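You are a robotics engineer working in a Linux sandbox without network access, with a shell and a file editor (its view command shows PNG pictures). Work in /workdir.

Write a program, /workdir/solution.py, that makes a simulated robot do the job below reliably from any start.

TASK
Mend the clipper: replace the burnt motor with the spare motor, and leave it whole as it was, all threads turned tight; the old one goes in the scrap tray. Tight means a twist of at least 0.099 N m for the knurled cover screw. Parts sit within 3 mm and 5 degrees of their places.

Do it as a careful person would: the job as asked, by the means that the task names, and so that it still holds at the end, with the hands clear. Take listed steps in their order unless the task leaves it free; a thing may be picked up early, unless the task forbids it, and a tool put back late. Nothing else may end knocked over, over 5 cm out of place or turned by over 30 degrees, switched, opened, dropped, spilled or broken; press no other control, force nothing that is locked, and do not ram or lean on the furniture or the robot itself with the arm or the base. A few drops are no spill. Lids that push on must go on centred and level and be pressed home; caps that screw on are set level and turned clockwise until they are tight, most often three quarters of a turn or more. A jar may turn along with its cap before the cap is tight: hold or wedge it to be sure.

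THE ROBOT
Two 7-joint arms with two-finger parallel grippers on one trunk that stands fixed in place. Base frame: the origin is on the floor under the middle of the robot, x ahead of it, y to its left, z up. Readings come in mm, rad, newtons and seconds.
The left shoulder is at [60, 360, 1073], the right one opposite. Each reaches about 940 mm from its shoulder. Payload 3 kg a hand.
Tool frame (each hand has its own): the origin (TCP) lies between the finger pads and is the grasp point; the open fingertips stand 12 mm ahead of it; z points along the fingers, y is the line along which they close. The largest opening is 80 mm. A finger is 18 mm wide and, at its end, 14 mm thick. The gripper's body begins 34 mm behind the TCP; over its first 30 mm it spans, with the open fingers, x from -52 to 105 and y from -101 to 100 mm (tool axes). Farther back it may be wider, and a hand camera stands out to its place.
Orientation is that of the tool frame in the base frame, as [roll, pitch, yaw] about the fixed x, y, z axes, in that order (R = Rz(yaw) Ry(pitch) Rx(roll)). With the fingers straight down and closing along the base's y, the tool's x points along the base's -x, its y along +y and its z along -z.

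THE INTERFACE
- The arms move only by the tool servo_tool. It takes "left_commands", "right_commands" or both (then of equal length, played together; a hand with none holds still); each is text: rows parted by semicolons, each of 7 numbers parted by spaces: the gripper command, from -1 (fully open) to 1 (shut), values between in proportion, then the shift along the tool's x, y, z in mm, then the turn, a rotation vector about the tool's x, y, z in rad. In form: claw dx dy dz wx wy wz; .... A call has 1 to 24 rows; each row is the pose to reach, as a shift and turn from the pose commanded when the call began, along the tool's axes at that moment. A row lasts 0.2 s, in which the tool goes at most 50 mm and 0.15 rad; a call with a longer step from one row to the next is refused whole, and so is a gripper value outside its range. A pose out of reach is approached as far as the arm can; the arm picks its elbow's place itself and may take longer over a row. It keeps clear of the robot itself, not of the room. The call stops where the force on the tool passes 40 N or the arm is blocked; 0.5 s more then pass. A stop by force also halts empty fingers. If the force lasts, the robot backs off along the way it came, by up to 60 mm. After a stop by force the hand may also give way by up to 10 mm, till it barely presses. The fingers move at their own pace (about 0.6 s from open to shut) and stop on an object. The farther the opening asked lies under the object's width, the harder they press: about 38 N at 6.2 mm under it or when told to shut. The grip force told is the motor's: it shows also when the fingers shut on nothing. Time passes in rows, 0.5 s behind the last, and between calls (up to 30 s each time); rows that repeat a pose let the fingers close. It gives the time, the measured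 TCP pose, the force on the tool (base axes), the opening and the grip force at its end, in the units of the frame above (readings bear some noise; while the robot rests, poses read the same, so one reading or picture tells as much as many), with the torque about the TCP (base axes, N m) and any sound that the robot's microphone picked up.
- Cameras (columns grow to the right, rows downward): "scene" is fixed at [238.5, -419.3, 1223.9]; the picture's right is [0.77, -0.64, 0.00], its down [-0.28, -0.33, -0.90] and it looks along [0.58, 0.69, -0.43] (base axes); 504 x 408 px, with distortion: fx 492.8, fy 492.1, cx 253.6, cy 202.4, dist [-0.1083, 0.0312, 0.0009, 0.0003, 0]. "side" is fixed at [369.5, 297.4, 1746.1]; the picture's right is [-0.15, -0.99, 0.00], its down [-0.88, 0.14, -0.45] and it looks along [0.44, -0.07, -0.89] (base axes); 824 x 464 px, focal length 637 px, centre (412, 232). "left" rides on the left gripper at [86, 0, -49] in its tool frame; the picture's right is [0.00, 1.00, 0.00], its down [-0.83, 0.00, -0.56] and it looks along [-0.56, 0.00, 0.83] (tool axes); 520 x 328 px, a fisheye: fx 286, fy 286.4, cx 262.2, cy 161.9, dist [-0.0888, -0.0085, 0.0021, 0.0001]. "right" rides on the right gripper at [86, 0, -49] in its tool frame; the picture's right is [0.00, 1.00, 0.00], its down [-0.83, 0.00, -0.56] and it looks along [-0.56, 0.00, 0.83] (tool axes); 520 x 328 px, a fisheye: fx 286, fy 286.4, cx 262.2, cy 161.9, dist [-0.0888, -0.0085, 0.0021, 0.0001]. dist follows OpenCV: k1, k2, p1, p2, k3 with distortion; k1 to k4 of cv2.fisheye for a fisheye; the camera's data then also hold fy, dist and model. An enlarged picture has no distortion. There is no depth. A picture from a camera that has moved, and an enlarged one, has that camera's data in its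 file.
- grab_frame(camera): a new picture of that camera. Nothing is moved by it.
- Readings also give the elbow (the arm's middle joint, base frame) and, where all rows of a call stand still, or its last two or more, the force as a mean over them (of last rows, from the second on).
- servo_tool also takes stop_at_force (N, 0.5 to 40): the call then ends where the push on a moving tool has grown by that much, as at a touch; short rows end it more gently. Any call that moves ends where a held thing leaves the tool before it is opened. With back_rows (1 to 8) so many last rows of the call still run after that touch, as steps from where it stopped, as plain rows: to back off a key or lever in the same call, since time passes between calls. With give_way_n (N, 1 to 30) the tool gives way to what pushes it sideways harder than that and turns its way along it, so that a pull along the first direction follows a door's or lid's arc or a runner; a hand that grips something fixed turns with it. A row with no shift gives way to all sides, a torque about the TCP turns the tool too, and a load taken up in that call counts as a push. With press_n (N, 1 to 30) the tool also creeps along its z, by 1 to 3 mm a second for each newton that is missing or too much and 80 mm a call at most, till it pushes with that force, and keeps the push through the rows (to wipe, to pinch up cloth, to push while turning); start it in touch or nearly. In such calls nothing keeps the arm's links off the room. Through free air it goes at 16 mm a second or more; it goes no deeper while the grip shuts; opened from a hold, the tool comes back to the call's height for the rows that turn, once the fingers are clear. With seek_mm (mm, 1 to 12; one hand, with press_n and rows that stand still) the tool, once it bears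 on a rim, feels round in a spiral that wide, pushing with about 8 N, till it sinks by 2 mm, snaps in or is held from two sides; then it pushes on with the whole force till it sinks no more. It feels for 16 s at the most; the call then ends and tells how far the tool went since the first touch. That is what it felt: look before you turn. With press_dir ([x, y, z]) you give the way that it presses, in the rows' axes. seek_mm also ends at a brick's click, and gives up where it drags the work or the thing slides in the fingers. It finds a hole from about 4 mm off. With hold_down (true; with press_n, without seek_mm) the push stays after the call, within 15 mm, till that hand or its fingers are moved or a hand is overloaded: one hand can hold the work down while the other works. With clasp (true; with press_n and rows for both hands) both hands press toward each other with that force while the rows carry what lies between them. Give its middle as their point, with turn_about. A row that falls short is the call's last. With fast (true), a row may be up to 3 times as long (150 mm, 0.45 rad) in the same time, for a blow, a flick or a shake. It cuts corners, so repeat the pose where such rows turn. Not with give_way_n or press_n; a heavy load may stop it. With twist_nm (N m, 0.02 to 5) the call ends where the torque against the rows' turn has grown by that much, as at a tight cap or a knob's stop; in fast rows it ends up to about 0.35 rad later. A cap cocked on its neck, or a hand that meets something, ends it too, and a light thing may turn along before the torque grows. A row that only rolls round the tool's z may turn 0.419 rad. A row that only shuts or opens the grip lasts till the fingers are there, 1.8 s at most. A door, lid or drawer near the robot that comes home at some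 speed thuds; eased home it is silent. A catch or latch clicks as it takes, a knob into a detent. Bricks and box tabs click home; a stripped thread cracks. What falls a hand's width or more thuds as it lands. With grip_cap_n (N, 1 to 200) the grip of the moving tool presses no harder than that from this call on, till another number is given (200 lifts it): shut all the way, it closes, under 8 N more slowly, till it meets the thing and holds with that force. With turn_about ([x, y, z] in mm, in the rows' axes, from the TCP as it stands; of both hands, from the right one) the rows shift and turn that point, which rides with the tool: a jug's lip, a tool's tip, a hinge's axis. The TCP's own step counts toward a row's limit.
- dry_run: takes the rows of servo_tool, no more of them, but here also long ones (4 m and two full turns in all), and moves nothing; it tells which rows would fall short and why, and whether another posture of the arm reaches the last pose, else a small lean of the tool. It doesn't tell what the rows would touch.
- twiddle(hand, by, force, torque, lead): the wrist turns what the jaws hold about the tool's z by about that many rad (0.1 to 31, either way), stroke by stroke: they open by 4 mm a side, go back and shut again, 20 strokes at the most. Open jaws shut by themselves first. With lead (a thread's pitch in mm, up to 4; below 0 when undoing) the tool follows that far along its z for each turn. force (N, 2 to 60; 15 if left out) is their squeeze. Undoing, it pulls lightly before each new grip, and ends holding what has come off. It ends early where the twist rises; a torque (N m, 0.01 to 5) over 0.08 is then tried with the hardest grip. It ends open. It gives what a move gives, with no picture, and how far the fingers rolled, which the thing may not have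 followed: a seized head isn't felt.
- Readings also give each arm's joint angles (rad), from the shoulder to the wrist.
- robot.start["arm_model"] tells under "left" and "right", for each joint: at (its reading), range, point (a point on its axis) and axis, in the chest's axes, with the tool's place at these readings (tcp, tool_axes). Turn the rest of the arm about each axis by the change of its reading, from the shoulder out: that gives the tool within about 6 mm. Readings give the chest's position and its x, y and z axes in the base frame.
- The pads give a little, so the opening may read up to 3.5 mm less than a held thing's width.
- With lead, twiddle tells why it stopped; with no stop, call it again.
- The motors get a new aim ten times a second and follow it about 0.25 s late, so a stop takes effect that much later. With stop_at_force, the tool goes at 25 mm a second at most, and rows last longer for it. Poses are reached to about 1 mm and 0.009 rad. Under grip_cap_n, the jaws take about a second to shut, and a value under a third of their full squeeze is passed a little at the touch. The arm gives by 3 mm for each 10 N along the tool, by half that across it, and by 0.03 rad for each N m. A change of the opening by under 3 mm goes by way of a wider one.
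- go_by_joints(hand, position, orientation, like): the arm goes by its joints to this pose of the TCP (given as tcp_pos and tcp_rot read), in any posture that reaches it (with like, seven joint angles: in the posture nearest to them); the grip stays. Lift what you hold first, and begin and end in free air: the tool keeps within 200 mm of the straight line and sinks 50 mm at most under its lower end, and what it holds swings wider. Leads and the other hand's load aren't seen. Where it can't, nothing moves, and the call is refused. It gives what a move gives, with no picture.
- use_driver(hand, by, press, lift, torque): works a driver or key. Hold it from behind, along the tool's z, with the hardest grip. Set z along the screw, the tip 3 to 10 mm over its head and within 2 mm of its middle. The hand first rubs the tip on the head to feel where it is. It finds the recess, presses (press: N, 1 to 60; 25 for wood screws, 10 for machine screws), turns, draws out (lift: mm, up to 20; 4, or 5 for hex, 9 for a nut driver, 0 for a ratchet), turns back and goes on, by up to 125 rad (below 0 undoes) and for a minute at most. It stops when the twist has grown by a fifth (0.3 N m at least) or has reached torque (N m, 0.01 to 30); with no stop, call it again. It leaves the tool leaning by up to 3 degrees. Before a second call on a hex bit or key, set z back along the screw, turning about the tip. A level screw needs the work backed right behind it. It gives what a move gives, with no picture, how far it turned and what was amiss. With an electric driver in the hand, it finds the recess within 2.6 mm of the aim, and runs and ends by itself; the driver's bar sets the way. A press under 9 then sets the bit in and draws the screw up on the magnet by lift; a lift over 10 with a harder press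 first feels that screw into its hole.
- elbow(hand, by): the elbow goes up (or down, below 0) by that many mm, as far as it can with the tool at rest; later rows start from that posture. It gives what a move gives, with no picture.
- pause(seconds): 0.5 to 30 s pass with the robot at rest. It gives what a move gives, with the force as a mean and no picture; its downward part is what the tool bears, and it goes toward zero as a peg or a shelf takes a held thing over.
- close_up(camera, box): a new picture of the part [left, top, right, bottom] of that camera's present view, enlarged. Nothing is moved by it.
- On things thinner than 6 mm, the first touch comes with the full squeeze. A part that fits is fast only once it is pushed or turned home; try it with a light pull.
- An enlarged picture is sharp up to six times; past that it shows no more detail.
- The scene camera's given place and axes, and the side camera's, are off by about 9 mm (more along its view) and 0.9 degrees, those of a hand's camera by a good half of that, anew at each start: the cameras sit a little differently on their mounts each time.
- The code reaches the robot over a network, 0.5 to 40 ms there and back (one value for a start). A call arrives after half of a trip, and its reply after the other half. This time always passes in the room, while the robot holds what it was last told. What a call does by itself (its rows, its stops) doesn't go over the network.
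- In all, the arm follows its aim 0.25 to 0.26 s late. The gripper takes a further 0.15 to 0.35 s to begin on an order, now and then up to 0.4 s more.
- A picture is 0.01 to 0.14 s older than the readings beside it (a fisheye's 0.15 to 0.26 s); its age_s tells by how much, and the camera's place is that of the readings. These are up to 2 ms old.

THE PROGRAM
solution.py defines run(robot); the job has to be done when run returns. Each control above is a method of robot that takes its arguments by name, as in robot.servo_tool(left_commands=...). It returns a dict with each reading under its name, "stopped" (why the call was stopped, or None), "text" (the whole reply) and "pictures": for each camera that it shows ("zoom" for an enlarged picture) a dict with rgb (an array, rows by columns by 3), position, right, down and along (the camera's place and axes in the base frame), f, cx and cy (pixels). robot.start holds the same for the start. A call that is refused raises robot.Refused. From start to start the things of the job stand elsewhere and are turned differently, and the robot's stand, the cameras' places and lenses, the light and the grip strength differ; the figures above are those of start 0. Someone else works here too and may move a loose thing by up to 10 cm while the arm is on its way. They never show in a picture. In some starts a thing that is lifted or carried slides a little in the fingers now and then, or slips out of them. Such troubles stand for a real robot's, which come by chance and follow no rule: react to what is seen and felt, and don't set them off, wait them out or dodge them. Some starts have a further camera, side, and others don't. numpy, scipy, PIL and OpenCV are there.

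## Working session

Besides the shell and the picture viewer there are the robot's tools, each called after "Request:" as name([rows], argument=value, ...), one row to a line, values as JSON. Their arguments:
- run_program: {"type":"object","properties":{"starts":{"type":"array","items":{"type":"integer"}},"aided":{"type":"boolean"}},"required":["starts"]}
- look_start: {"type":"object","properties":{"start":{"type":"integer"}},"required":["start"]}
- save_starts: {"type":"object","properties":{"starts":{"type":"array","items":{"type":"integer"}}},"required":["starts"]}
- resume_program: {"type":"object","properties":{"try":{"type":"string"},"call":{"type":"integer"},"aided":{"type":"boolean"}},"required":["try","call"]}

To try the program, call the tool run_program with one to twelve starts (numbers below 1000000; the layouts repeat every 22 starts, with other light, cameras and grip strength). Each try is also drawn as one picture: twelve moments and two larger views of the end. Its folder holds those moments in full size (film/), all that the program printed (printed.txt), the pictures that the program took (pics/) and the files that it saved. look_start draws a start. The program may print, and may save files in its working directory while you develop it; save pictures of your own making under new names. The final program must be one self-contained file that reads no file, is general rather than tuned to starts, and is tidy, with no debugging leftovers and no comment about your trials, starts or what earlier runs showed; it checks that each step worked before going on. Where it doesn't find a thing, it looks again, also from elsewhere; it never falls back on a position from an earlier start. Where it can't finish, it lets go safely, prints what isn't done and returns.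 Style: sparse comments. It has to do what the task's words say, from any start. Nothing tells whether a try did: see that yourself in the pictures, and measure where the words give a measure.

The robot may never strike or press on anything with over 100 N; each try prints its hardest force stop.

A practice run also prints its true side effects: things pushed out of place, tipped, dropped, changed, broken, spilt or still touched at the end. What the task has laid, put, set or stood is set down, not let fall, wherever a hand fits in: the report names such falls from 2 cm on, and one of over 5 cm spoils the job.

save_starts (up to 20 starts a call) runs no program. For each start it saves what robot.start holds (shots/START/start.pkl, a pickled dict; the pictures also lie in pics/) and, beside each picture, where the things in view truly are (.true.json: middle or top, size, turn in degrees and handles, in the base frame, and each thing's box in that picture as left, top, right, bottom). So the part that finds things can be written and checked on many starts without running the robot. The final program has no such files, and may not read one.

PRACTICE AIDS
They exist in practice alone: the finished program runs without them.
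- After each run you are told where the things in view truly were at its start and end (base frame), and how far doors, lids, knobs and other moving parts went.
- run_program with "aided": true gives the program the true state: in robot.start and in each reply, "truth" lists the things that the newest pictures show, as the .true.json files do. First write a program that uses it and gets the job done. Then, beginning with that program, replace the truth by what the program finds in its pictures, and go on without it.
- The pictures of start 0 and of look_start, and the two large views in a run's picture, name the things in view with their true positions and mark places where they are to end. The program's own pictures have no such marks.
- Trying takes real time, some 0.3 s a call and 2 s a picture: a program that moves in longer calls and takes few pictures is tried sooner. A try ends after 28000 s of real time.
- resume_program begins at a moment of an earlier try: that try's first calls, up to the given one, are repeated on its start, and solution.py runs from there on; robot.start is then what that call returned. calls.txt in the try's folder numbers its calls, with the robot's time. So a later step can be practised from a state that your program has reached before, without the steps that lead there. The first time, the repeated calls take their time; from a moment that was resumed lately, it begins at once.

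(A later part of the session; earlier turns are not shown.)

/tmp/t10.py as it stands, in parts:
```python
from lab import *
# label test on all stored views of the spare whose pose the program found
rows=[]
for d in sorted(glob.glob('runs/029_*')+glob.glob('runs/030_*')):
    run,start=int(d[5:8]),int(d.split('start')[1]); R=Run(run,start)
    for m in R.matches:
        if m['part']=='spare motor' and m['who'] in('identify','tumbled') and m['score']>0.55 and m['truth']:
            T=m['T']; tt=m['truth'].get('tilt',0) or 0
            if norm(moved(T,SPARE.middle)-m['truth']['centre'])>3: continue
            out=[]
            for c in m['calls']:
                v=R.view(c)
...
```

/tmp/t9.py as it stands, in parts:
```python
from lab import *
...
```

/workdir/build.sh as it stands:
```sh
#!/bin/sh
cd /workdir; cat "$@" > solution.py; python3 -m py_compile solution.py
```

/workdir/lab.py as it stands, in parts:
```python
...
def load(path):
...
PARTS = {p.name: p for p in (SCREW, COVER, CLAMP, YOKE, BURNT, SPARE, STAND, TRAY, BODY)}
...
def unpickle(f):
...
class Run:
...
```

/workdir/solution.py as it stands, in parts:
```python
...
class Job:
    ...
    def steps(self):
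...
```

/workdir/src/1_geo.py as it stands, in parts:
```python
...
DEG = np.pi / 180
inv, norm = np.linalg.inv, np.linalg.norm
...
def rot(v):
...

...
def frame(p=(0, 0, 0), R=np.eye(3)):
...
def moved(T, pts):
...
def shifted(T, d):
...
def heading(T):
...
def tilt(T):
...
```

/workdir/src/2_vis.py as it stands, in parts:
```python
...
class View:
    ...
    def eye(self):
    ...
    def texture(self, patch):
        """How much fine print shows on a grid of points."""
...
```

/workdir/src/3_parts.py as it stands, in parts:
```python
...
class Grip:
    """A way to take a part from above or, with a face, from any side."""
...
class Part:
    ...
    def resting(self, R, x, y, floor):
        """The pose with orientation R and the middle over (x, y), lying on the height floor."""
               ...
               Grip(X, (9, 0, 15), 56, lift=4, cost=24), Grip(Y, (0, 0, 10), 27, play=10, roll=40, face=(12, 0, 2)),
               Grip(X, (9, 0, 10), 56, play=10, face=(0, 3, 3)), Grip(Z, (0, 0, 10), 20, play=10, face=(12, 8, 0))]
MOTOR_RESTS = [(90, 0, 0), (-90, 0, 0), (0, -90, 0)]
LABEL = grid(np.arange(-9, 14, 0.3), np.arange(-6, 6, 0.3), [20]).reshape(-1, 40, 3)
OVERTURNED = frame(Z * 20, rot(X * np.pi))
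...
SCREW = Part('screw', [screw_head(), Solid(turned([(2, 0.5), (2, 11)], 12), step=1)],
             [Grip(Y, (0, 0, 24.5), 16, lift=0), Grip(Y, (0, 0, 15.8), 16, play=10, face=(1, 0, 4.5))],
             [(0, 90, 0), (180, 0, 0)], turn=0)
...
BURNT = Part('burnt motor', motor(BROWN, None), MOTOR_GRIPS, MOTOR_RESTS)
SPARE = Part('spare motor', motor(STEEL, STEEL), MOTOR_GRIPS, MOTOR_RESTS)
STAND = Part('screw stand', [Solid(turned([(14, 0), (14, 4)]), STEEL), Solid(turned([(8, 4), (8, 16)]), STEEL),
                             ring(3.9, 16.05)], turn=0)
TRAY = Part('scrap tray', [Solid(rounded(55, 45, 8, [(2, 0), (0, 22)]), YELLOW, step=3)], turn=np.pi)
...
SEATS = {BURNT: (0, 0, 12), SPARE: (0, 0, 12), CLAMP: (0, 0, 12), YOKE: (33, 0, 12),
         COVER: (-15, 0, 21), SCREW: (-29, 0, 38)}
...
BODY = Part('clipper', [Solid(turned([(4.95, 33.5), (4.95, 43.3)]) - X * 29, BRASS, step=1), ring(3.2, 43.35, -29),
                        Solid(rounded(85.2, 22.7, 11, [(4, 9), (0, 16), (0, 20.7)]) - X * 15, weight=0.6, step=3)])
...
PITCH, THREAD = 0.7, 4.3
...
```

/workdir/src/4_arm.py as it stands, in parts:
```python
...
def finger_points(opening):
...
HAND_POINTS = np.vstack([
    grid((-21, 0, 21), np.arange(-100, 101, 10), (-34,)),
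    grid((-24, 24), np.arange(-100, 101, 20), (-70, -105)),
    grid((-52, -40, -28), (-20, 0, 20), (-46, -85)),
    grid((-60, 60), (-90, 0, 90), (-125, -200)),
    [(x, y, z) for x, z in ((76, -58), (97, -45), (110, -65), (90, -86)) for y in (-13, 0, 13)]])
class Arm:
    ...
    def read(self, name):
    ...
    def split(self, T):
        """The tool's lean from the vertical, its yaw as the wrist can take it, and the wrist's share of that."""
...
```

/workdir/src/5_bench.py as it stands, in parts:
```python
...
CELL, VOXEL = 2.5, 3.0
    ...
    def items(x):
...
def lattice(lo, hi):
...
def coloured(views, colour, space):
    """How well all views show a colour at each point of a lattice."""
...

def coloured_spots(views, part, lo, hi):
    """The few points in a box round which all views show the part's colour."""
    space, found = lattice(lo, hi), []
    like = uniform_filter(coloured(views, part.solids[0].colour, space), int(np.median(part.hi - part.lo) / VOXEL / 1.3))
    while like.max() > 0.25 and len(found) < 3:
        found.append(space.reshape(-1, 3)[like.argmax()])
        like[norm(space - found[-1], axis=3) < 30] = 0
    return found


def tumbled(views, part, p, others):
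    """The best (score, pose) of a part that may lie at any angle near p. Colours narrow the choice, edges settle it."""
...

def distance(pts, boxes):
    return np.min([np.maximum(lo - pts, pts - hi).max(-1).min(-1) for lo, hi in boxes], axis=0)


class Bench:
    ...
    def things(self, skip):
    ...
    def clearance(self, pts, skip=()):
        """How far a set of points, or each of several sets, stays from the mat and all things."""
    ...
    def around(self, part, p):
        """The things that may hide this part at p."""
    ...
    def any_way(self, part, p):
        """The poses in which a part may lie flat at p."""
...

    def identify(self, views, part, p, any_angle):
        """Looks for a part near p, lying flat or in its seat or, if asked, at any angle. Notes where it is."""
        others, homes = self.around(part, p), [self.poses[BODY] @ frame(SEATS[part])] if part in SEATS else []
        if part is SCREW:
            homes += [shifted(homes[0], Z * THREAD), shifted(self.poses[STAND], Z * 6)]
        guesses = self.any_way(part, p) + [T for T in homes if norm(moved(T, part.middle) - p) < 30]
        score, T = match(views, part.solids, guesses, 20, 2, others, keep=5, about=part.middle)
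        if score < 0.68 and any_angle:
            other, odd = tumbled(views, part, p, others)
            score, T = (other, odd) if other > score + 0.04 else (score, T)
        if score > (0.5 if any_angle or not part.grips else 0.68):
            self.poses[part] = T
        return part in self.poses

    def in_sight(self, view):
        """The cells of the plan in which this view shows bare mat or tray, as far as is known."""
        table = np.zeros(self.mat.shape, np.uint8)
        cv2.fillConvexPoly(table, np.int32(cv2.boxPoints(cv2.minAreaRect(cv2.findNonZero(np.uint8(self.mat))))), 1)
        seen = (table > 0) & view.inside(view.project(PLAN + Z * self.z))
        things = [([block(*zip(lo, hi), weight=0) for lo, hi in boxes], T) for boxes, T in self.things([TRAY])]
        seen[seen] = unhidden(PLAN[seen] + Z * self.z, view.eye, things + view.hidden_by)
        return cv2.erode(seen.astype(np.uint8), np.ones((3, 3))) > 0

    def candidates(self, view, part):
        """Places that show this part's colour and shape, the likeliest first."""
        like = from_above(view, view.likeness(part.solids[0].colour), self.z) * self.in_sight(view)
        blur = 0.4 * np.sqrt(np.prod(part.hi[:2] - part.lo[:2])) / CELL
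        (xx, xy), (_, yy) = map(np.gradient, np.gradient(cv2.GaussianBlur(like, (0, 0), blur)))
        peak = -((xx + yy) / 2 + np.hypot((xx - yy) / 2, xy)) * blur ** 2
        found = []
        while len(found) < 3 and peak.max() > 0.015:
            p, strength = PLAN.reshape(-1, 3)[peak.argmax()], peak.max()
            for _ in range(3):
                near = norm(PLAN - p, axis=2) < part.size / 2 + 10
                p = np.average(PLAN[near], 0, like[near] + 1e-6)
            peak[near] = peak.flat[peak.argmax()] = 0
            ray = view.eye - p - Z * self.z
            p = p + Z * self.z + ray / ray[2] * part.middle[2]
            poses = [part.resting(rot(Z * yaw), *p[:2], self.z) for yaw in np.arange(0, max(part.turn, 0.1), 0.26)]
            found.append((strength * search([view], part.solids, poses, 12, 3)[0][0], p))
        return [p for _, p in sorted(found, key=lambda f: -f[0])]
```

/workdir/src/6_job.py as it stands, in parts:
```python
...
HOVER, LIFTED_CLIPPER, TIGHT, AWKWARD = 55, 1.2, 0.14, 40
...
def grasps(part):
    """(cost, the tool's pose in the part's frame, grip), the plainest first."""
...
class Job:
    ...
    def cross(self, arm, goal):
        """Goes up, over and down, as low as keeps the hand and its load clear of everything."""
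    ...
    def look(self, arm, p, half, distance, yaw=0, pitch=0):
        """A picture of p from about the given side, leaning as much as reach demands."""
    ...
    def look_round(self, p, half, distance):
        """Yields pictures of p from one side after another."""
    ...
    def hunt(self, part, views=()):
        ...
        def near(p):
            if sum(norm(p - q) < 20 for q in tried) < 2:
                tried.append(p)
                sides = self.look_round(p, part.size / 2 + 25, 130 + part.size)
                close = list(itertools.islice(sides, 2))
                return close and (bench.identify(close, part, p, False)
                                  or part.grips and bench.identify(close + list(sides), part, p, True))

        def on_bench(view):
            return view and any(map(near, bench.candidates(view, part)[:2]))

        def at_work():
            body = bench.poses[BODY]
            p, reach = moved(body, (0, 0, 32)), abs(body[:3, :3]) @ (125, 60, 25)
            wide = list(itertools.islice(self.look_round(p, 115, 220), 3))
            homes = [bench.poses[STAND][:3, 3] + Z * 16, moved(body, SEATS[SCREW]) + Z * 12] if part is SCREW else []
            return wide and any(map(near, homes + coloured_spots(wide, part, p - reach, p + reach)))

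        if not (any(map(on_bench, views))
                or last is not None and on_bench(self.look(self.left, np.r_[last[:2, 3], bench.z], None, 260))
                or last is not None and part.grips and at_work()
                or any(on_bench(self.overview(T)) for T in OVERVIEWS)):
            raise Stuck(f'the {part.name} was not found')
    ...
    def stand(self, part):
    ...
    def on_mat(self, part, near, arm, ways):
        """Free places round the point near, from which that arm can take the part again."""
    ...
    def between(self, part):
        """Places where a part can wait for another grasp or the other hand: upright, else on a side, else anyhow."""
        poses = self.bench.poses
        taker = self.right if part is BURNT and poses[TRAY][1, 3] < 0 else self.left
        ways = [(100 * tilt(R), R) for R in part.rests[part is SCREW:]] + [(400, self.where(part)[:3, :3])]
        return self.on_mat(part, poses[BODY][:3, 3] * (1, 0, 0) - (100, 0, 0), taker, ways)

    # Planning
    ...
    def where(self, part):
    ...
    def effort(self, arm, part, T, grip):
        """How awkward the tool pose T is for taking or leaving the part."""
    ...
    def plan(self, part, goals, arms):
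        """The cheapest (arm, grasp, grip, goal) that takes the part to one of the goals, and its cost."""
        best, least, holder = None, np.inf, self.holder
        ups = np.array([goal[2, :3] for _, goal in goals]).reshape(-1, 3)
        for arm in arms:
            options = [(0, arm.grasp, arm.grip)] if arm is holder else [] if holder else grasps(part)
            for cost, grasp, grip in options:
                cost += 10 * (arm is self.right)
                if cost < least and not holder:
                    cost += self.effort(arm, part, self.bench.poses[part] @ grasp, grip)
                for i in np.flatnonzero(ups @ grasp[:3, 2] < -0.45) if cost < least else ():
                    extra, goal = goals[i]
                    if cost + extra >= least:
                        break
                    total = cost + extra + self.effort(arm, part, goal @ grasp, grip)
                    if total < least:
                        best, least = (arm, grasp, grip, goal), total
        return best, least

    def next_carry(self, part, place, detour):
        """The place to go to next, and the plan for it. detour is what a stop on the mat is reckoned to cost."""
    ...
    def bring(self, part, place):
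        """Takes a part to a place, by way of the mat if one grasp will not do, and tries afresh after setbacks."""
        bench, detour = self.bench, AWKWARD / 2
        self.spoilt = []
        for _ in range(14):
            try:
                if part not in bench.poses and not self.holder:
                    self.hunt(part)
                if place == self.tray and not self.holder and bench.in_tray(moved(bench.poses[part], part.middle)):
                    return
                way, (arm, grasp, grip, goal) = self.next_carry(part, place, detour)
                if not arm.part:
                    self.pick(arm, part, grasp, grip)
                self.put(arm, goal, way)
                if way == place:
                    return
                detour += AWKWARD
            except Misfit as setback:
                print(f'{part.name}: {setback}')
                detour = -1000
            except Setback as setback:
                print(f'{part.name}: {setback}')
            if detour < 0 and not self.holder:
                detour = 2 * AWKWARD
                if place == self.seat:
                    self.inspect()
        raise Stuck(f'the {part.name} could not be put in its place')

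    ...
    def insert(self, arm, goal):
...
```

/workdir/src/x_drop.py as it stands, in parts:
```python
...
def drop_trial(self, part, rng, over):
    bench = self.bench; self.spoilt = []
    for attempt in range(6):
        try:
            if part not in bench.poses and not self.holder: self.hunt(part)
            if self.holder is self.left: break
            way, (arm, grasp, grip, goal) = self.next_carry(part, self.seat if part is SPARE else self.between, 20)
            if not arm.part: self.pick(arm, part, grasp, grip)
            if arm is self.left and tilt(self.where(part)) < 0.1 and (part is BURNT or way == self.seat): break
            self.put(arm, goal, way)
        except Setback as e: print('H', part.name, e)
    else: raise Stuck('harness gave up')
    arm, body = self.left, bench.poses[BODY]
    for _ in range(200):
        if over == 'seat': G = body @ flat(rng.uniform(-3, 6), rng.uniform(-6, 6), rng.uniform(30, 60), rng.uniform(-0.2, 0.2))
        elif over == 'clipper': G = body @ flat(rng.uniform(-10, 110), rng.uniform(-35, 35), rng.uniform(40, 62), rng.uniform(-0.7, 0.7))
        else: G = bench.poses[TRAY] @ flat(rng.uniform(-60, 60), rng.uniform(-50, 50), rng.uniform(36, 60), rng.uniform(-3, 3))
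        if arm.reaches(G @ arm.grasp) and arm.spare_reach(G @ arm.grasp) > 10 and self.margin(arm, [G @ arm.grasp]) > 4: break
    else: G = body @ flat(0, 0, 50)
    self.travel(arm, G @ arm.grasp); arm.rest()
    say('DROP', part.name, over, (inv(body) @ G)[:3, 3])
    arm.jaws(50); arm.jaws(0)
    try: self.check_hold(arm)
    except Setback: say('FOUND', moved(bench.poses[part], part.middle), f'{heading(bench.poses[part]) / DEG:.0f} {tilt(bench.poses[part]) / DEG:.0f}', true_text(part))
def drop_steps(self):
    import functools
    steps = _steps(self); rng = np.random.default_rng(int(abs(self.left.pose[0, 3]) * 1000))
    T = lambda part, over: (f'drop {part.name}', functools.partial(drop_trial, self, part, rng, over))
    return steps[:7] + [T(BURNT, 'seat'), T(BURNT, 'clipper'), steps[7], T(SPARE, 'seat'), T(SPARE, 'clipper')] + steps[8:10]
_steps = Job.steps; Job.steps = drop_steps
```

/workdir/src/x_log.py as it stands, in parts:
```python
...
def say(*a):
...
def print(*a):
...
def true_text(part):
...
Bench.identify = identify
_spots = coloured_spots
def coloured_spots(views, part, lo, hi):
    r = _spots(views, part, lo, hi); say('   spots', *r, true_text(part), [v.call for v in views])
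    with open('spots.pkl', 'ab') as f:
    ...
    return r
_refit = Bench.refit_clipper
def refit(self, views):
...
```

```bash
cd /workdir && ./py /tmp/t10.py | awk '{o=""; for(i=10;i<=NF;i++) o=o" "$i; print $1,$2,$3,$7,$9,o}' | awk '$1==30 && ($2==5||$2==3||$2==11||$2==15) || $2==10 || $2==17 || $2==4' | paste - - 
```

```text
29 10 38 0 0  +0.81:0.088 +0.95:0.099	29 17 38 0 0  +0.81:0.087 +0.94:0.088
29 4 38 0 0  +0.81:0.087 +0.91:0.091	29 4 254 0 0  +0.84:0.083 +0.93:0.086
30 10 42 0 0  +0.81:0.090 +0.94:0.098	30 11 41 0 0  +0.83:0.116 +0.93:0.121
30 11 415 0 0  +0.82:0.130 +0.94:0.133	30 11 448 48 132  +0.95:0.004 +0.68:0.003 +0.58:0.003
30 11 479 0 0  +0.82:0.125 +0.94:0.122	30 15 43 0 0  +0.82:0.103 +0.87:0.103
30 15 413 9 11  +0.74:0.100 +0.86:0.083 +0.79:0.083 +0.94:0.112	30 15 475 16 16  +0.92:0.136 +0.91:0.111 +0.62:0.064 +0.88:0.093
30 3 45 0 0  +0.76:0.108 +0.82:0.108	30 3 372 0 0  +0.81:0.128 +0.94:0.133
30 3 422 90 90  -0.40:0.004	30 3 429 90 90  +0.39:0.004 +0.36:0.005 -0.34:0.048
30 3 454 90 90  -0.49:0.005	30 3 482 90 90  -0.48:0.086
30 3 509 90 90  -0.47:0.005	30 3 535 90 90  -0.47:0.085
30 3 561 90 90  +0.47:0.005	30 5 42 0 0  +0.82:0.105 +0.88:0.113
30 5 321 0 180  +0.80:0.002 +0.93:0.007	30 5 344 90 68  -0.31:0.049
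30 5 351 90 68  -0.31:0.049 +0.35:0.096	30 5 351 70 68  +0.65:0.087
30 5 385 90 82  -0.53:0.092	30 5 411 90 82  -0.52:0.012
30 5 439 90 82  -0.53:0.095	30 5 468 90 82  -0.53:0.013
30 5 497 90 82  -0.53:0.097	30 5 524 90 82  -0.52:0.011
30 5 553 90 82  -0.53:0.088	30 5 578 90 82  -0.53:0.012
30 5 605 90 82  -0.53:0.092	30 5 633 90 82  -0.52:0.012
30 5 662 90 82  -0.53:0.092	30 5 688 90 82  -0.54:0.011
30 5 714 90 82  -0.52:0.087	30 5 743 90 82  -0.53:0.012
```

```bash
cd /workdir && cat > /tmp/ed.py <<'EOF'
def sub(path, a, b, n=1):
    path = '/workdir/src/' + path
    s = open(path).read(); assert s.count(a) == n, (path, a, s.count(a)); open(path, 'w').write(s.replace(a, b))
EOF
python3 - <<'EOF'
import sys; sys.path.insert(0,'/tmp')
from ed import sub
sub('5_bench.py', '''def coloured_spots(views, part, lo, hi):
    """The few points in a box round which all views show the part's colour."""
    space, found = lattice(lo, hi), []
    like = uniform_filter(coloured(views, part.solids[0].colour, space), int(np.median(part.hi - part.lo) / VOXEL / 1.3))
    while like.max() > 0.25 and len(found) < 3:
        found.append(space.reshape(-1, 3)[like.argmax()])
        like[norm(space - found[-1], axis=3) < 30] = 0
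    return found


''', '')
sub('5_bench.py', '''def distance(pts, boxes):''', '''def label_up(views, T):
    """A motor's pose, turned over if need be: its two flats look alike but for the label on the top."""
    votes = 0
    for view, (sign, pose) in itertools.product(views, ((1, T), (-1, T @ OVERTURNED))):
        patch = moved(pose, LABEL)
        ray = view.eye - patch.mean((0, 1))
        facing = max(pose[:3, 2] @ ray / norm(ray) - 0.3, 0)
        votes += sign * facing * np.log(np.clip(view.texture(patch) / 0.025, 1 / 3, 3))
    return T if votes >= 0 else T @ OVERTURNED


def distance(pts, boxes):''')
sub('5_bench.py', '''            score, T = (other, odd) if other > score + 0.04 else (score, T)
        if score > (0.5 if any_angle or not part.grips else 0.68):
            self.poses[part] = T
        return part in self.poses
''', '''            possible = self.clearance(moved(odd, [part.middle])) > -1 and moved(odd, part.pts)[:, 2].min() > self.z - 3
            score, T = (other, odd) if possible and other > score + 0.04 else (score, T)
        if score > (0.5 if any_angle or not part.grips else 0.68):
            self.poses[part] = label_up(views, T) if part is SPARE else T
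        return part in self.poses

    def coloured_spots(self, views, part, p, reach):
        """The few free points near p round which all views show the part's colour."""
        space, found, sizes = lattice(p - reach, p + reach), [], np.sort(part.hi - part.lo)
        like = uniform_filter(coloured(views, part.solids[0].colour, space), int(sizes[1] / VOXEL / 1.3))
        like *= self.clearance(space[..., None, :]) > sizes[0] / 4
        while like.max() > 0.25 and len(found) < 3:
            found.append(space.reshape(-1, 3)[like.argmax()])
            like[norm(space - found[-1], axis=3) < 30] = 0
        return found
''')
sub('5_bench.py', '''        seen = (table > 0) & view.inside''', '''        seen = (cv2.erode(table, np.ones((9, 9))) > 0) & view.inside''')
sub('5_bench.py', '''    def candidates(self, view, part):
        """Places that show this part's colour and shape, the likeliest first."""''', '''    def candidates(self, view, part, least):
        """Places that show this part's colour and shape at least that plainly, the likeliest first."""''')
sub('5_bench.py', "peak.max() > 0.015:", "peak.max() > least:")
EOF
cat > /tmp/t11.py <<'EOF'
from lab import *
for d in sorted(glob.glob('runs/030_*')):
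    if not os.path.exists(d+'/spots.pkl'): continue
    R=Run(30,int(d.split('start')[1])); z,P,card,mat=pickle.load(open(d+'/bench.pkl','rb'))
    for S in unpickle(d+'/spots.pkl'):
        b=Bench(); b.z,b.card,b.mat=z,card,mat; b.poses={PARTS[k]:T for k,T in S['poses'].items()}
        V=[R.view(c) for c in S['calls']]; t=time.time()
        sp=b.coloured_spots(V,PARTS[S['part']],(S['lo']+S['hi'])/2,(S['hi']-S['lo'])/2)
        tr=S['truth']; B=inv(b.poses[BODY])
        print(d[5:],S['calls'][0],S['part'],'true',tr and moved(B,tr['centre']).round(),tr and tr.get('tilt'),'|',*[moved(B,p).round() for p in sp],f'{time.time()-t:.1f}s')
EOF
./py /tmp/t11.py
```

```text
030_start1 244 burnt motor true [-15. -11.  32.] 39 | [-10.  -6.  34.] [-10. -30.  13.] [-16.  15.  55.] 0.5s
030_start11 235 burnt motor true [ 15. -11.  29.] 18 | [ 2. -4. 31.] [ 26. -22.  28.] [74. -1. 34.] 0.4s
030_start11 389 spare motor true [ 9. -0. 22.] 0 | [-1. -1. 28.] [-123.   60.   25.] [80.  2. 34.] 0.4s
030_start12 264 burnt motor true [ 9. -6. 25.] 26 | [ 5. -4. 31.] [-16.   2.  52.] [-58.  59.  25.] 0.4s
030_start12 396 spare motor true [ 9. -7. 25.] 29 | [80. -0. 34.] [-1. -7. 31.] [-106.   58.   22.] 0.4s
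030_start13 245 burnt motor true [20.  2. 28.] 13 | [17.  3. 34.] [-124.   57.   55.] [-13.   6.  34.] 0.4s
030_start13 383 spare motor true [ 9. -0. 22.] 0 | [80.  2. 34.] [-1. -0. 28.] [89. 29. 13.] 0.4s
030_start14 253 burnt motor true [10.  7. 25.] 30 | [ 8.  6. 31.] [-124.   51.   55.] [-19.  12.  43.] 0.4s
030_start14 439 spare motor true [10.  3. 27.] 25 | [ 5.  3. 34.] [80. -1. 34.] [89. 29. 13.] 0.4s
030_start15 233 burnt motor true [11. -6. 25.] 25 | [ 9. -4. 28.] [-15.  -1.  46.] [78.  3. 34.] 0.4s
030_start15 367 spare motor true [10. -2. 24.] 11 | [-0. -4. 31.] [81.  3. 34.] [-115.   58.   22.] 0.4s
030_start18 229 burnt motor true [ 9.  3. 24.] 21 | [ 8.  2. 28.] [-19.   8.  40.] [12. 29. 13.] 0.4s
030_start18 268 burnt motor true [ 9.  1. 22.] 0 | [ 8.  2. 28.] [-19.   8.  40.] [74. -1. 34.] 0.4s
030_start2 238 burnt motor true [ 8.  3. 23.] 9 | [ 8.  3. 28.] [-16.   3.  46.] [74.  3. 34.] 0.5s
030_start2 298 burnt motor true [13. -4. 30.] 89 | [ 5. -0. 34.] [-13.  12.  55.] [-4. 30. 13.] 0.4s
030_start2 408 spare motor true [ 0.  3. 27.] 88 | [80. -0. 34.] [89. 30. 13.] [-7.  6. 40.] 0.4s
030_start3 239 burnt motor true [35. -8. 29.] 13 | [32. -6. 34.] [ 14. -18.  55.] [ 35. -30.  16.] 0.4s
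030_start5 224 burnt motor true [10.  0. 22.] 0 | [ 8.  3. 28.] [-16.   3.  46.] [74. -0. 34.] 0.4s
030_start9 229 burnt motor true [ 9.  1. 22.] 0 | [ 8. -0. 28.] [-16.   3.  46.] [  8. -15.  55.] 0.4s
030_start9 266 burnt motor true [ 8. -6. 27.] 11 | [ 5. -6. 31.] [-13.  -0.  55.] [-19.  12.  28.] 0.4s
030_start9 443 spare motor true [ 9. -1. 22.] 0 | [80. -0. 34.] [-1. -0. 28.] [89. 30. 13.] 0.4s
```

```bash
cd /workdir && python3 - <<'EOF'
import sys; sys.path.insert(0,'/tmp')
from ed import sub
sub('6_job.py', '''                return close and (bench.identify(close, part, p, False)
                                  or part.grips and bench.identify(close + list(sides), part, p, True))

        def on_bench(view):
            return view and any(map(near, bench.candidates(view, part)[:2]))

        def at_work():
            body = bench.poses[BODY]
            p, reach = moved(body, (0, 0, 32)), abs(body[:3, :3]) @ (125, 60, 25)
            wide = list(itertools.islice(self.look_round(p, 115, 220), 3))
            homes = [bench.poses[STAND][:3, 3] + Z * 16, moved(body, SEATS[SCREW]) + Z * 12] if part is SCREW else []
            return wide and any(map(near, homes + coloured_spots(wide, part, p - reach, p + reach)))

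        if not (any(map(on_bench, views))
                or last is not None and on_bench(self.look(self.left, np.r_[last[:2, 3], bench.z], None, 260))
                or last is not None and part.grips and at_work()
''', '''                if close and bench.identify(close, part, p, False):
                    return True
                spots = close and part.grips and bench.coloured_spots(close, part, p, 30)
                return spots and bench.identify(close + list(sides), part, spots[0], True)

        def on_bench(view, least=0.015):
            return view and any(map(near, bench.candidates(view, part, least)[:2]))

        def at_work():
            if any(near(moved(T, part.middle)) for T in bench.homes(part)):
                return True
            body = bench.poses[BODY]
            p, reach = moved(body, (0, 0, 32)), abs(body[:3, :3]) @ (125, 60, 25)
            wide = list(itertools.islice(self.look_round(p, 115, 220), 3))
            return wide and any(map(near, bench.coloured_spots(wide, part, p, reach)))

        if not (any(map(on_bench, views))
                or last is not None and on_bench(self.look(self.left, np.r_[last[:2, 3], bench.z], None, 260), 0.05)
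                or last is not None and part.grips and at_work()
''')
sub('5_bench.py', '''    def identify(self, views, part, p, any_angle):
        """Looks for a part near p, lying flat or in its seat or, if asked, at any angle. Notes where it is."""
        others, homes = self.around(part, p), [self.poses[BODY] @ frame(SEATS[part])] if part in SEATS else []
        if part is SCREW:
            homes += [shifted(homes[0], Z * THREAD), shifted(self.poses[STAND], Z * 6)]
        guesses = self.any_way(part, p) + [T for T in homes if norm(moved(T, part.middle) - p) < 30]
''', '''    def homes(self, part):
        """The poses in which a part sits in the clipper or in its stand."""
        seats = [self.poses[BODY] @ frame(SEATS[part])] if part in SEATS else []
        return seats + [shifted(seats[0], Z * THREAD), shifted(self.poses[STAND], Z * 6)] if part is SCREW else seats

    def identify(self, views, part, p, any_angle):
        """Looks for a part near p, lying flat or in its seat or, if asked, at any angle. Notes where it is."""
        others = self.around(part, p)
        guesses = self.any_way(part, p) + [T for T in self.homes(part) if norm(moved(T, part.middle) - p) < 30]
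''')
sub('6_job.py', '''        """Places where a part can wait for another grasp or the other hand: upright, else on a side, else anyhow."""
        poses = self.bench.poses
        taker = self.right if part is BURNT and poses[TRAY][1, 3] < 0 else self.left
        ways = [(100 * tilt(R), R) for R in part.rests[part is SCREW:]] + [(400, self.where(part)[:3, :3])]
        return self.on_mat(part, poses[BODY][:3, 3] * (1, 0, 0) - (100, 0, 0), taker, ways)
''', '''        """Places where a part can wait for another grasp or the other hand, as nearly upright as may be."""
        poses, R = self.bench.poses, self.where(part)[:3, :3]
        taker = self.right if part is BURNT and poses[TRAY][1, 3] < 0 else self.left
        length = np.eye(3)[np.argmax((part.hi - part.lo)[:2])]
        axes = [np.cross(R[2], Z) / np.sin(tilt(R))] if abs(R[2, 2]) < 0.9 else [length, -length]
        least = np.pi / 2 * (part is SCREW)
        leans = np.arange(least, max(tilt(R) - 0.2, least + 0.1), 0.2)
        ways = [(100 * lean, rot(axis * lean)) for lean in leans for axis in axes] + [(400, R)]
        return self.on_mat(part, poses[BODY][:3, 3] * (1, 0, 0) - (100, 0, 0), taker, ways)
''')
sub('6_job.py', '''        ups = np.array([goal[2, :3] for _, goal in goals]).reshape(-1, 3)
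''', '''        ups = np.array([goal[2] for _, goal in goals]).reshape(-1, 4)
''')
sub('6_job.py', '''                for i in np.flatnonzero(ups @ grasp[:3, 2] < -0.45) if cost < least else ():
                    extra, goal = goals[i]
''', '''                if cost >= least:
                    continue
                hand = moved(grasp, np.vstack([HAND_POINTS, finger_points(grip.width)]))
                above_mat = (ups[:, :3] @ hand.T).min(1) + ups[:, 3] > self.bench.z + 1.8
                for i in np.flatnonzero(above_mat & (ups @ grasp[:, 2] < -0.45)):
                    extra, goal = goals[i]
''')
sub('6_job.py', "for _ in range(14):", "for _ in range(25):")
sub('x_log.py', '''_spots = coloured_spots
def coloured_spots(views, part, lo, hi):
    r = _spots(views, part, lo, hi); say(''', '''_spots = Bench.coloured_spots
def coloured_spots(self, views, part, p, reach):
    lo, hi = p - reach, p + reach
    r = _spots(self, views, part, p, reach); say(''')
sub('x_log.py', '''_refit = Bench.refit_clipper''', '''Bench.coloured_spots = coloured_spots
_label = label_up
def label_up(views, T):
    r = _label(views, T); say('   label', 'kept' if r is T else 'FLIPPED', f'tilt {tilt(r) / DEG:.0f}', true_text(SPARE)); return r
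_refit = Bench.refit_clipper''')
EOF
cat > /tmp/t12.py <<'EOF'
# offline: can the planner get a fallen spare motor back to its seat?
from lab import *
import types
lay=sys.argv[1]; N=int(sys.argv[2]); rng=np.random.default_rng(int(sys.argv[3]) if len(sys.argv)>3 else 0)
z,P,card,mat=pickle.load(open(f'runs/{lay}/bench.pkl','rb'))
robot=types.SimpleNamespace(start=pickle.load(open('/workdir/shots/0/start.pkl','rb')))
def settle(part,T,z):
    R=T[:3,:3]; u=R[2]; yaw=heading(T)
    if tilt(T)<0.66: R2=rot(np.cross(R[:,2],Z)/max(np.sin(tilt(T)),1e-9)*tilt(T))@R
    else:
        if u[0]>0.88: v=X
        else:
            v=u*(0,1,1)/norm(u*(0,1,1))
            if abs(v[2])>0.74: v=Z*np.sign(v[2])
        w=np.cross(R@v,Z); R2=rot(w/max(norm(w),1e-9)*np.arcsin(min(norm(w),1)))@R
    m=moved(T,part.middle); return part.resting(R2,m[0],m[1],z)
for k in range(N):
    j=Job(robot); b=j.bench; b.z,b.card,b.mat=z,card,mat
    b.poses={PARTS[n]:T for n,T in P.items() if n in('clipper','screw stand','scrap tray')}; B=b.poses[BODY]
    while True:
        roll=rng.choice([0,180,rng.uniform(50,130)*rng.choice([-1,1])],p=[.45,.35,.2]); 
        R=rot(Z*rng.uniform(0,6.3))@(rot(X*roll*DEG) if rng.random()>0.07 else rot(Y*-np.pi/2))
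        p=moved(B,(rng.uniform(-60,150),rng.uniform(-90,85),0)); T=SPARE.resting(R,p[0],p[1],z)
        c=min(distance(moved(inv(Q)@T,SPARE.pts),bx) for bx,Q in b.things([]))
        if 0<c<25: break
    b.poses[SPARE]=T; txt=f'{moved(inv(B)@T,SPARE.middle).round()} yaw {heading(inv(B)@T)/DEG:.0f} tilt {tilt(T)/DEG:.0f} gap {c:.0f}:'; detour=AWKWARD/2; t=time.time()
    try:
        for n in range(7):
            way,(arm,g,grip,goal)=j.next_carry(SPARE,j.seat,detour)
            txt+=f' {arm.side[0]}{"XYZ"[grip.axis.argmax()]}>{tilt(goal)/DEG:.0f}'
            if way==j.seat: txt+=' SEAT'; break
            b.poses[SPARE]=settle(SPARE,goal,z); detour+=AWKWARD*(tilt(goal)<0.01)
    except Stuck as e: txt+=' STUCK'
    print(txt,f'{time.time()-t:.0f}s',flush=True)
EOF
(timeout 500 ./py /tmp/t12.py 030_start18 14 0 > /tmp/a.txt &  timeout 500 ./py /tmp/t12.py 030_start14 14 1 > /tmp/b.txt; wait); cat /tmp/a.txt; echo; cat /tmp/b.txt
```

```text
[132.  16.  10.] yaw 96 tilt 0 gap 5: lX>0 lY>0 SEAT 6s
[ 22. -66.  10.] yaw -36 tilt 180 gap 6: lX>103 lX>34 lY>0 SEAT 20s
[127.  73.  10.] yaw -158 tilt 180 gap 24: rX>115 lX>46 lX>0 lY>0 SEAT 20s
[22. 66. 10.] yaw -56 tilt 0 gap 7: lY>0 SEAT 0s
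[107. -50.  10.] yaw 144 tilt 0 gap 0: lY>0 SEAT 0s
[72. 72. 13.] yaw -139 tilt 104 gap 18: lX>92 lX>11 lY>0 SEAT 14s
[70. 84. 13.] yaw -90 tilt 85 gap 23: lZ>69 lX>0 lY>0 SEAT 9s
[93. 72. 10.] yaw 66 tilt 180 gap 8: rX>115 lX>46 lX>0 lY>0 SEAT 20s
[-29.  80.  13.] yaw 84 tilt 127 gap 18: lX>92 lX>11 lY>0 SEAT 12s
[108.  72.  13.] yaw -97 tilt 121 gap 10: rX>57 lX>0 lY>0 SEAT 10s
[48. 73. 10.] yaw 95 tilt 180 gap 10: lY>180 lX>103 lX>34 lY>0 SEAT 24s
[143.   8.  10.] yaw -146 tilt 0 gap 5: rY>0 lY>0 SEAT 2s
[27. 53. 13.] yaw -68 tilt 97 gap 1: lZ>69 lX>11 lY>0 SEAT 9s
[65. 58. 13.] yaw -137 tilt 100 gap 5: lX>69 lX>11 lY>0 SEAT 9s

[142.  37.  10.] yaw -95 tilt 0 gap 16: lY>0 SEAT 3s
[121.  63.  10.] yaw 119 tilt 0 gap 8: lY>0 SEAT 0s
[81. 71. 28.] yaw -57 tilt 90 gap 25: lY>34 lY>0 SEAT 17s
[-16.  55.  10.] yaw 179 tilt 180 gap 8: lX>103 lX>34 lY>0 SEAT 19s
[ 50. -64.  10.] yaw -164 tilt 180 gap 10: lX>103 lX>34 lY>0 SEAT 19s
[145.  19.  10.] yaw 34 tilt 0 gap 2: lY>0 SEAT 0s
[138. -55.  10.] yaw -159 tilt 180 gap 13: lX>103 lX>34 lY>0 SEAT 21s
[-5. 59. 10.] yaw -161 tilt 0 gap 10: lY>0 SEAT 0s
[ 60. -62.  10.] yaw 157 tilt 0 gap 13: lY>0 SEAT 0s
[ -2. -67.  10.] yaw 142 tilt 180 gap 13: lX>103 lX>34 lY>0 SEAT 19s
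[35. 78. 10.] yaw 159 tilt 0 gap 22: lY>0 SEAT 0s
[-55. -69.  10.] yaw 35 tilt 180 gap 17: lX>103 lX>34 lY>0 SEAT 19s
[-47. -74.  10.] yaw 98 tilt 0 gap 12: lY>0 SEAT 0s
[-35. -70.  10.] yaw 64 tilt 0 gap 10: lY>0 SEAT 0s
```

```bash
cd /workdir && ./py /tmp/t9.py; cat > /tmp/t13.py <<'EOF'
from lab import *
import types
rng=np.random.default_rng(int(sys.argv[2]))
robot=types.SimpleNamespace(start=pickle.load(open('/workdir/shots/0/start.pkl','rb')))
for lay in sys.argv[1].split(','):
  z,P,card,mat=pickle.load(open(f'runs/{lay}/bench.pkl','rb')); bad=0; N=120
  B=P['clipper']; (box,),C=card[0]; print(lay,B[:3,3].round(),'card foot',moved(inv(B)@C,[[0,box[0][1],0],[0,box[1][1],0]]).round().tolist())
  for k in range(N):
    j=Job(robot); b=j.bench; b.z,b.card,b.mat=z,card,mat
    b.poses={PARTS[n]:T for n,T in P.items() if n in('clipper','screw stand','scrap tray')}
    while True:
        roll=rng.choice([0,180,rng.uniform(50,130)*rng.choice([-1,1])],p=[.45,.35,.2]); 
        R=rot(Z*rng.uniform(0,6.3))@(rot(X*roll*DEG) if rng.random()>0.07 else rot(Y*-np.pi/2))
        p=moved(B,(rng.uniform(-70,140),rng.uniform(-90,85),0)); T=SPARE.resting(R,p[0],p[1],z)
        c=min(distance(moved(inv(Q)@T,SPARE.skin),bx) for bx,Q in b.things([]))
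        if -1<c<20: break
    b.poses[SPARE]=T
    ok=any(j.effort(a,SPARE,T@g,grip)<np.inf for a in j.arms for _,g,grip in grasps(SPARE))
    if not ok: bad+=1; print('  ',f'{moved(inv(B)@T,SPARE.middle).round()} yaw {heading(inv(B)@T)/DEG:.0f} tilt {tilt(T)/DEG:.0f} gap {c:.0f}',flush=True)
  print(lay,'bad',bad,'of',N)
EOF
(timeout 550 ./py /tmp/t13.py 030_start18,030_start11 0 > /tmp/a.txt &  timeout 550 ./py /tmp/t13.py 030_start14,030_start12 1 > /tmp/b.txt; wait); cat /tmp/a.txt; echo; cat /tmp/b.txt
```

```text
[[805.26 193.65 742.08]
 [798.2  664.37 742.08]]
0.0 [798.08 126.08 757.08] inf 19.14754408142869 -3.0 5.000000000000114
24.0 [804.02 132.85 757.08] inf 15.537140265213566 -3.0 -21.686735532618968
24.0 [804.02 132.85 757.08] inf 15.537140265213566 -3.0 -21.686735532618968
10.0 [798.08 126.08 763.08] 3.8857267496035384 20.062756297971646 2.5 11.000000000000114
10.0 [798.08 126.08 763.08] inf 20.062756297971646 2.5 -14.157602368913558
8356
030_start18 [740. 105. 742.] card foot [[-88.0, 66.0, 0.0], [-559.0, 61.0, 0.0]]
   [-69.  60.  10.] yaw 67 tilt 180 gap -1
   [ 30. -45.  10.] yaw 26 tilt 0 gap -1
   [-22.  46.  10.] yaw -142 tilt 180 gap -0
   [ 5. 39. 10.] yaw -164 tilt 0 gap -0
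   [-42.  84.  10.] yaw -172 tilt 180 gap 18
   [ -6. -43.  10.] yaw 26 tilt 180 gap -0
030_start18 bad 6 of 120
030_start11 [690. 105. 742.] card foot [[-72.0, 55.0, 0.0], [-556.0, 43.0, 0.0]]
   [  5. -52.  10.] yaw -44 tilt 0 gap -0
   [22. 57. 13.] yaw -109 tilt 111 gap 2
   [ 13. -49.  10.] yaw -157 tilt 0 gap 0
   [121.   9.  10.] yaw 84 tilt 180 gap 0
   [-45.  40.  10.] yaw -20 tilt 180 gap -0
   [-22.  45.  10.] yaw -23 tilt 0 gap -0
   [131.  11.  10.] yaw -166 tilt 0 gap -0
   [80. 52. 10.] yaw 45 tilt 180 gap -0
030_start11 bad 8 of 120

030_start14 [690. 105. 742.] card foot [[-121.0, 30.0, 0.0], [-558.0, 25.0, 0.0]]
   [26. 66. 13.] yaw 125 tilt 122 gap 1
   [74. 53. 13.] yaw -70 tilt 65 gap 2
   [-43.  62.  10.] yaw -108 tilt 0 gap 1
   [-36. -66.  13.] yaw -69 tilt 67 gap 4
   [ 30. -46.  10.] yaw 144 tilt 180 gap -0
030_start14 bad 5 of 120
030_start12 [790. 205. 742.] card foot [[-37.0, 52.0, 0.0], [-542.0, 61.0, 0.0]]
   [-6. 61. 10.] yaw -96 tilt 180 gap 0
   [-2. 82. 10.] yaw 32 tilt 0 gap 3
   [38. 76. 10.] yaw 54 tilt 0 gap 13
   [-43. -42.  10.] yaw 31 tilt 0 gap -0
   [47. 63. 10.] yaw -121 tilt 180 gap 4
   [ 44. -51.  10.] yaw -39 tilt 0 gap 0
030_start12 bad 6 of 120
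```

```bash
cd /workdir && python3 - <<'EOF'
import sys; sys.path.insert(0,'/tmp')
from ed import sub
sub('3_parts.py', '''               Grip(X, (9, 0, 10), 56, play=10, face=(0, 3, 3)), Grip(Z, (0, 0, 10), 20, play=10, face=(12, 8, 0))]''',
'''               Grip(X, (9, 0, 10), 56, play=10, face=(0, 3, 3)), Grip(Z, (0, 0, 10), 20, play=10, face=(12, 8, 0)),
               *[Grip(Y, (x, 0, 10), 27, play=5, roll=10, cost=40, face=(3, 0, 2)) for x in (-15, 0, 15)]]''')
EOF
(timeout 550 ./py /tmp/t13.py 030_start18,030_start11 0 > /tmp/a.txt &  timeout 550 ./py /tmp/t13.py 030_start14,030_start12 1 > /tmp/b.txt; wait); cat /tmp/a.txt; echo; cat /tmp/b.txt; ./py /tmp/t9.py | tail -1
```

```text
030_start18 [740. 105. 742.] card foot [[-88.0, 66.0, 0.0], [-559.0, 61.0, 0.0]]
   [ 5. 39. 10.] yaw -164 tilt 0 gap -0
030_start18 bad 1 of 120
030_start11 [690. 105. 742.] card foot [[-72.0, 55.0, 0.0], [-556.0, 43.0, 0.0]]
   [22. 57. 13.] yaw -109 tilt 111 gap 2
   [121.   9.  10.] yaw 84 tilt 180 gap 0
   [-45.  40.  10.] yaw -20 tilt 180 gap -0
030_start11 bad 3 of 120

030_start14 [690. 105. 742.] card foot [[-121.0, 30.0, 0.0], [-558.0, 25.0, 0.0]]
   [26. 66. 13.] yaw 125 tilt 122 gap 1
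   [74. 53. 13.] yaw -70 tilt 65 gap 2
   [-43.  62.  10.] yaw -108 tilt 0 gap 1
   [-36. -66.  13.] yaw -69 tilt 67 gap 4
030_start14 bad 4 of 120
030_start12 [790. 205. 742.] card foot [[-37.0, 52.0, 0.0], [-542.0, 61.0, 0.0]]
   [-2. 82. 10.] yaw 32 tilt 0 gap 3
   [38. 76. 10.] yaw 54 tilt 0 gap 13
030_start12 bad 2 of 120
22452
```

```bash
cd /workdir && sed -i 's/play=5, roll=10, cost=40, face=(3, 0, 2)) for x in (-15, 0, 15)/play=5, cost=40, face=(3, 0, 2)) for x in (-15, 0, 15)/' src/3_parts.py && (timeout 550 ./py /tmp/t13.py 030_start18,030_start11 0 > /tmp/a.txt &  timeout 550 ./py /tmp/t13.py 030_start14,030_start12 1 > /tmp/b.txt; wait); grep bad /tmp/a.txt /tmp/b.txt; ./py /tmp/t9.py | tail -1; ./lg 030 3 385 432 220 | head -50
```

```text
/tmp/a.txt:030_start18 bad 2 of 120
/tmp/a.txt:030_start11 bad 4 of 120
/tmp/b.txt:030_start14 bad 4 of 120
/tmp/b.txt:030_start12 bad 4 of 120
11188
[387 792] hunt spare motor
[396 807] see identify spare motor 0.21 at [831.89 46.57 755.45] yaw 1.0 tilt 90.0 true [817.0, 46.0, 770.0] 94.0 tilt 90 pic 396
[403 830] see identify spare motor 0.20 at [829.44 45.87 755.45] yaw -0.2 tilt 90.0 true [817.0, 46.0, 770.0] 94.0 tilt 90 pic 403
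[403 830] see tumbled spare motor 0.57 at [817.1 46.1 756.97] yaw -52.9 tilt 90.5 true [817.0, 46.0, 770.0] 94.0 tilt 90 pic 403
[403 830] FOUND [817.1 46.1 756.97] -53 91 true [817.0, 46.0, 770.0] 94.0 tilt 90
[409 870] see refit_clipper clipper 0.66 at [741.31 67.23 768.13] yaw -90.2 tilt 0.0 true [740.0, 54.0, 768.0] -90.0 tilt 0 pic 406
[409 870] refit True [740.24 52.75 741.95] -90.2 true [740.0, 54.0, 768.0] -90.0 tilt 0 [406, 409]
[409 870] plan spare motor none
[409 870] plan spare motor 252: left grasp [-11.49 9.64 10.] lean 50 yaw 90 goal [645.03 18.96 755.45] -90 spare 169 hand 7
[409 870] pick left spare motor
[413 894] see recheck spare motor 0.38 at [814.25 44.25 756.97] yaw -67.6 tilt 90.5 true [817.0, 46.0, 770.0] 94.0 tilt 90 pic 413
[413 894] hunt spare motor
[422 908] see identify spare motor 0.64 at [816.94 45.96 769.95] yaw 87.1 tilt 90.0 true [817.0, 46.0, 770.0] 94.0 tilt 90 pic 422
[429 931] see identify spare motor 0.61 at [816.98 46.06 769.95] yaw -93.1 tilt 90.0 true [817.0, 46.0, 770.0] 94.0 tilt 90 pic 429
[429 931] see tumbled spare motor 0.57 at [816.93 45.95 756.95] yaw -101.9 tilt 89.5 true [817.0, 46.0, 770.0] 94.0 tilt 90 pic 429
[429 931] PRINT spare motor: it was not where it had been
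[429 931] plan spare motor none
[429 931] plan spare motor 189: left grasp [5.64 -0.7 11.93] lean 20 yaw 20 goal [645. -5.04 760.95] -0 spare 147 hand 34
[429 931] pick left spare motor
```

```bash
cd /workdir && python3 - <<'EOF'
import sys; sys.path.insert(0,'/tmp')
from ed import sub
sub('x_drop.py', "for attempt in range(6):", "for attempt in range(14):")
sub('x_drop.py', "return steps[:7] + [T(BURNT, 'seat'), T(BURNT, 'clipper'), steps[7], T(SPARE, 'seat'), T(SPARE, 'clipper')] + steps[8:10]", "return steps[:8] + [T(SPARE, 'seat'), T(SPARE, 'clipper')] + steps[8:]")
EOF
python3 mock.py 8 17 2>&1 | tail -40; ./build.sh src/[0-9]_*.py src/x_log.py src/x_drop.py; python3 -c "import ast;ast.parse(open('/workdir/solution.py').read())"
```

```text
=== layout 8
arc -50 50
screw        1 left z24 lean 0: [800. 280. 772.] yaw -26 reach 51 hand 16 
cover        13 left z17 lean 0: [790.  80. 780.] yaw -90 reach 14 hand 11 -> [695. 285. 759.] yaw -90 reach 152 hand 24 3.0s
clamp        30 left z33 lean 0: [790. 105. 787.] yaw 0 reach 24 hand 35 -> [785. 355. 775.] yaw 0 reach 70 hand 40 1.5s
yoke         14 left z22 lean 0: [790.  72. 776.] yaw -90 reach 11 hand 17 -> [695. 190. 764.] yaw -90 reach 136 hand 28 
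burnt motor  39 left z23 lean 7: [789. 105. 777.] yaw -90 reach 45 hand 5 -> [705. -58. 769.] yaw -85 reach 44 hand 30 6.1s
spare motor no plan 4.4s
spare motor  48 right z21 lean 30: [854. -62. 763.] yaw 50 reach 15 hand 11 -> [684.  63. 763.] yaw 60 reach 107 hand 11 2.6s
spare motor  37 left z21 lean 7: [683.  63. 763.] yaw -120 reach 125 hand 34 -> [789. 105. 777.] yaw -90 reach 45 hand 4 1.9s
yoke         6 left z22 lean 0: [695. 190. 764.] yaw -90 reach 136 hand 28 -> [790.  72. 776.] yaw -90 reach 11 hand 17 
clamp        24 left z33 lean 0: [785. 355. 775.] yaw 0 reach 70 hand 40 -> [790. 105. 787.] yaw 0 reach 24 hand 35 
cover        13 left z17 lean 0: [695. 285. 759.] yaw -90 reach 152 hand 24 -> [790.  80. 780.] yaw -90 reach 14 hand 11 
screw        1 left z24 lean 0: [800. 280. 772.] yaw -16 reach 51 hand 16 -> [790. 134. 808.] yaw -60 reach 35 hand 11 
arc -50 50
The clipper is mended.
calls 262 time 445
=== layout 17
arc -70 70
screw        10 left z24 lean 0: [850. 379. 772.] yaw -22 reach 5 hand 16 
cover        14 left z17 lean 0: [840. 219. 779.] yaw -90 reach 4 hand 28 -> [740. 415. 758.] yaw -90 reach 110 hand 24 
clamp        25 left z24 lean 0: [840. 204. 778.] yaw -90 reach 1 hand 26 -> [815. 445. 766.] yaw -90 reach 35 hand 10 
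yoke         32 left z22 lean 10: [840. 171. 776.] yaw -90 reach 1 hand 30 -> [740. 280. 764.] yaw -90 reach 111 hand 21 
burnt motor no plan 8.9s
burnt motor  27 left z23 lean 7: [838. 204. 776.] yaw -90 reach 25 hand 22 -> [738. -56. 764.] yaw -90 reach 18 hand 40 
burnt motor  49 right z17 lean 20: [740. -56. 758.] yaw 90 reach 17 hand 20 -> [832. -11. 762.] yaw 198 reach 5 hand 24 7.3s
spare motor  23 left z21 lean 7: [739.  33. 762.] yaw -186 reach 47 hand 31 -> [839. 204. 776.] yaw -90 reach 24 hand 22 
yoke         23 left z22 lean 10: [740. 280. 764.] yaw -90 reach 111 hand 21 -> [840. 171. 776.] yaw -90 reach 1 hand 30 
clamp        17 left z24 lean 0: [815. 445. 766.] yaw -90 reach 35 hand 10 -> [840. 204. 778.] yaw -90 reach 1 hand 26 
cover        14 left z17 lean 0: [740. 415. 758.] yaw -90 reach 110 hand 24 -> [840. 219. 779.] yaw -90 reach 4 hand 28 
screw        6 left z24 lean 10: [850. 379. 772.] yaw -32 reach 32 hand 15 -> [840. 233. 808.] yaw -60 reach 30 hand 31 
arc -70 70
The clipper is mended.
calls 238 time 432
```

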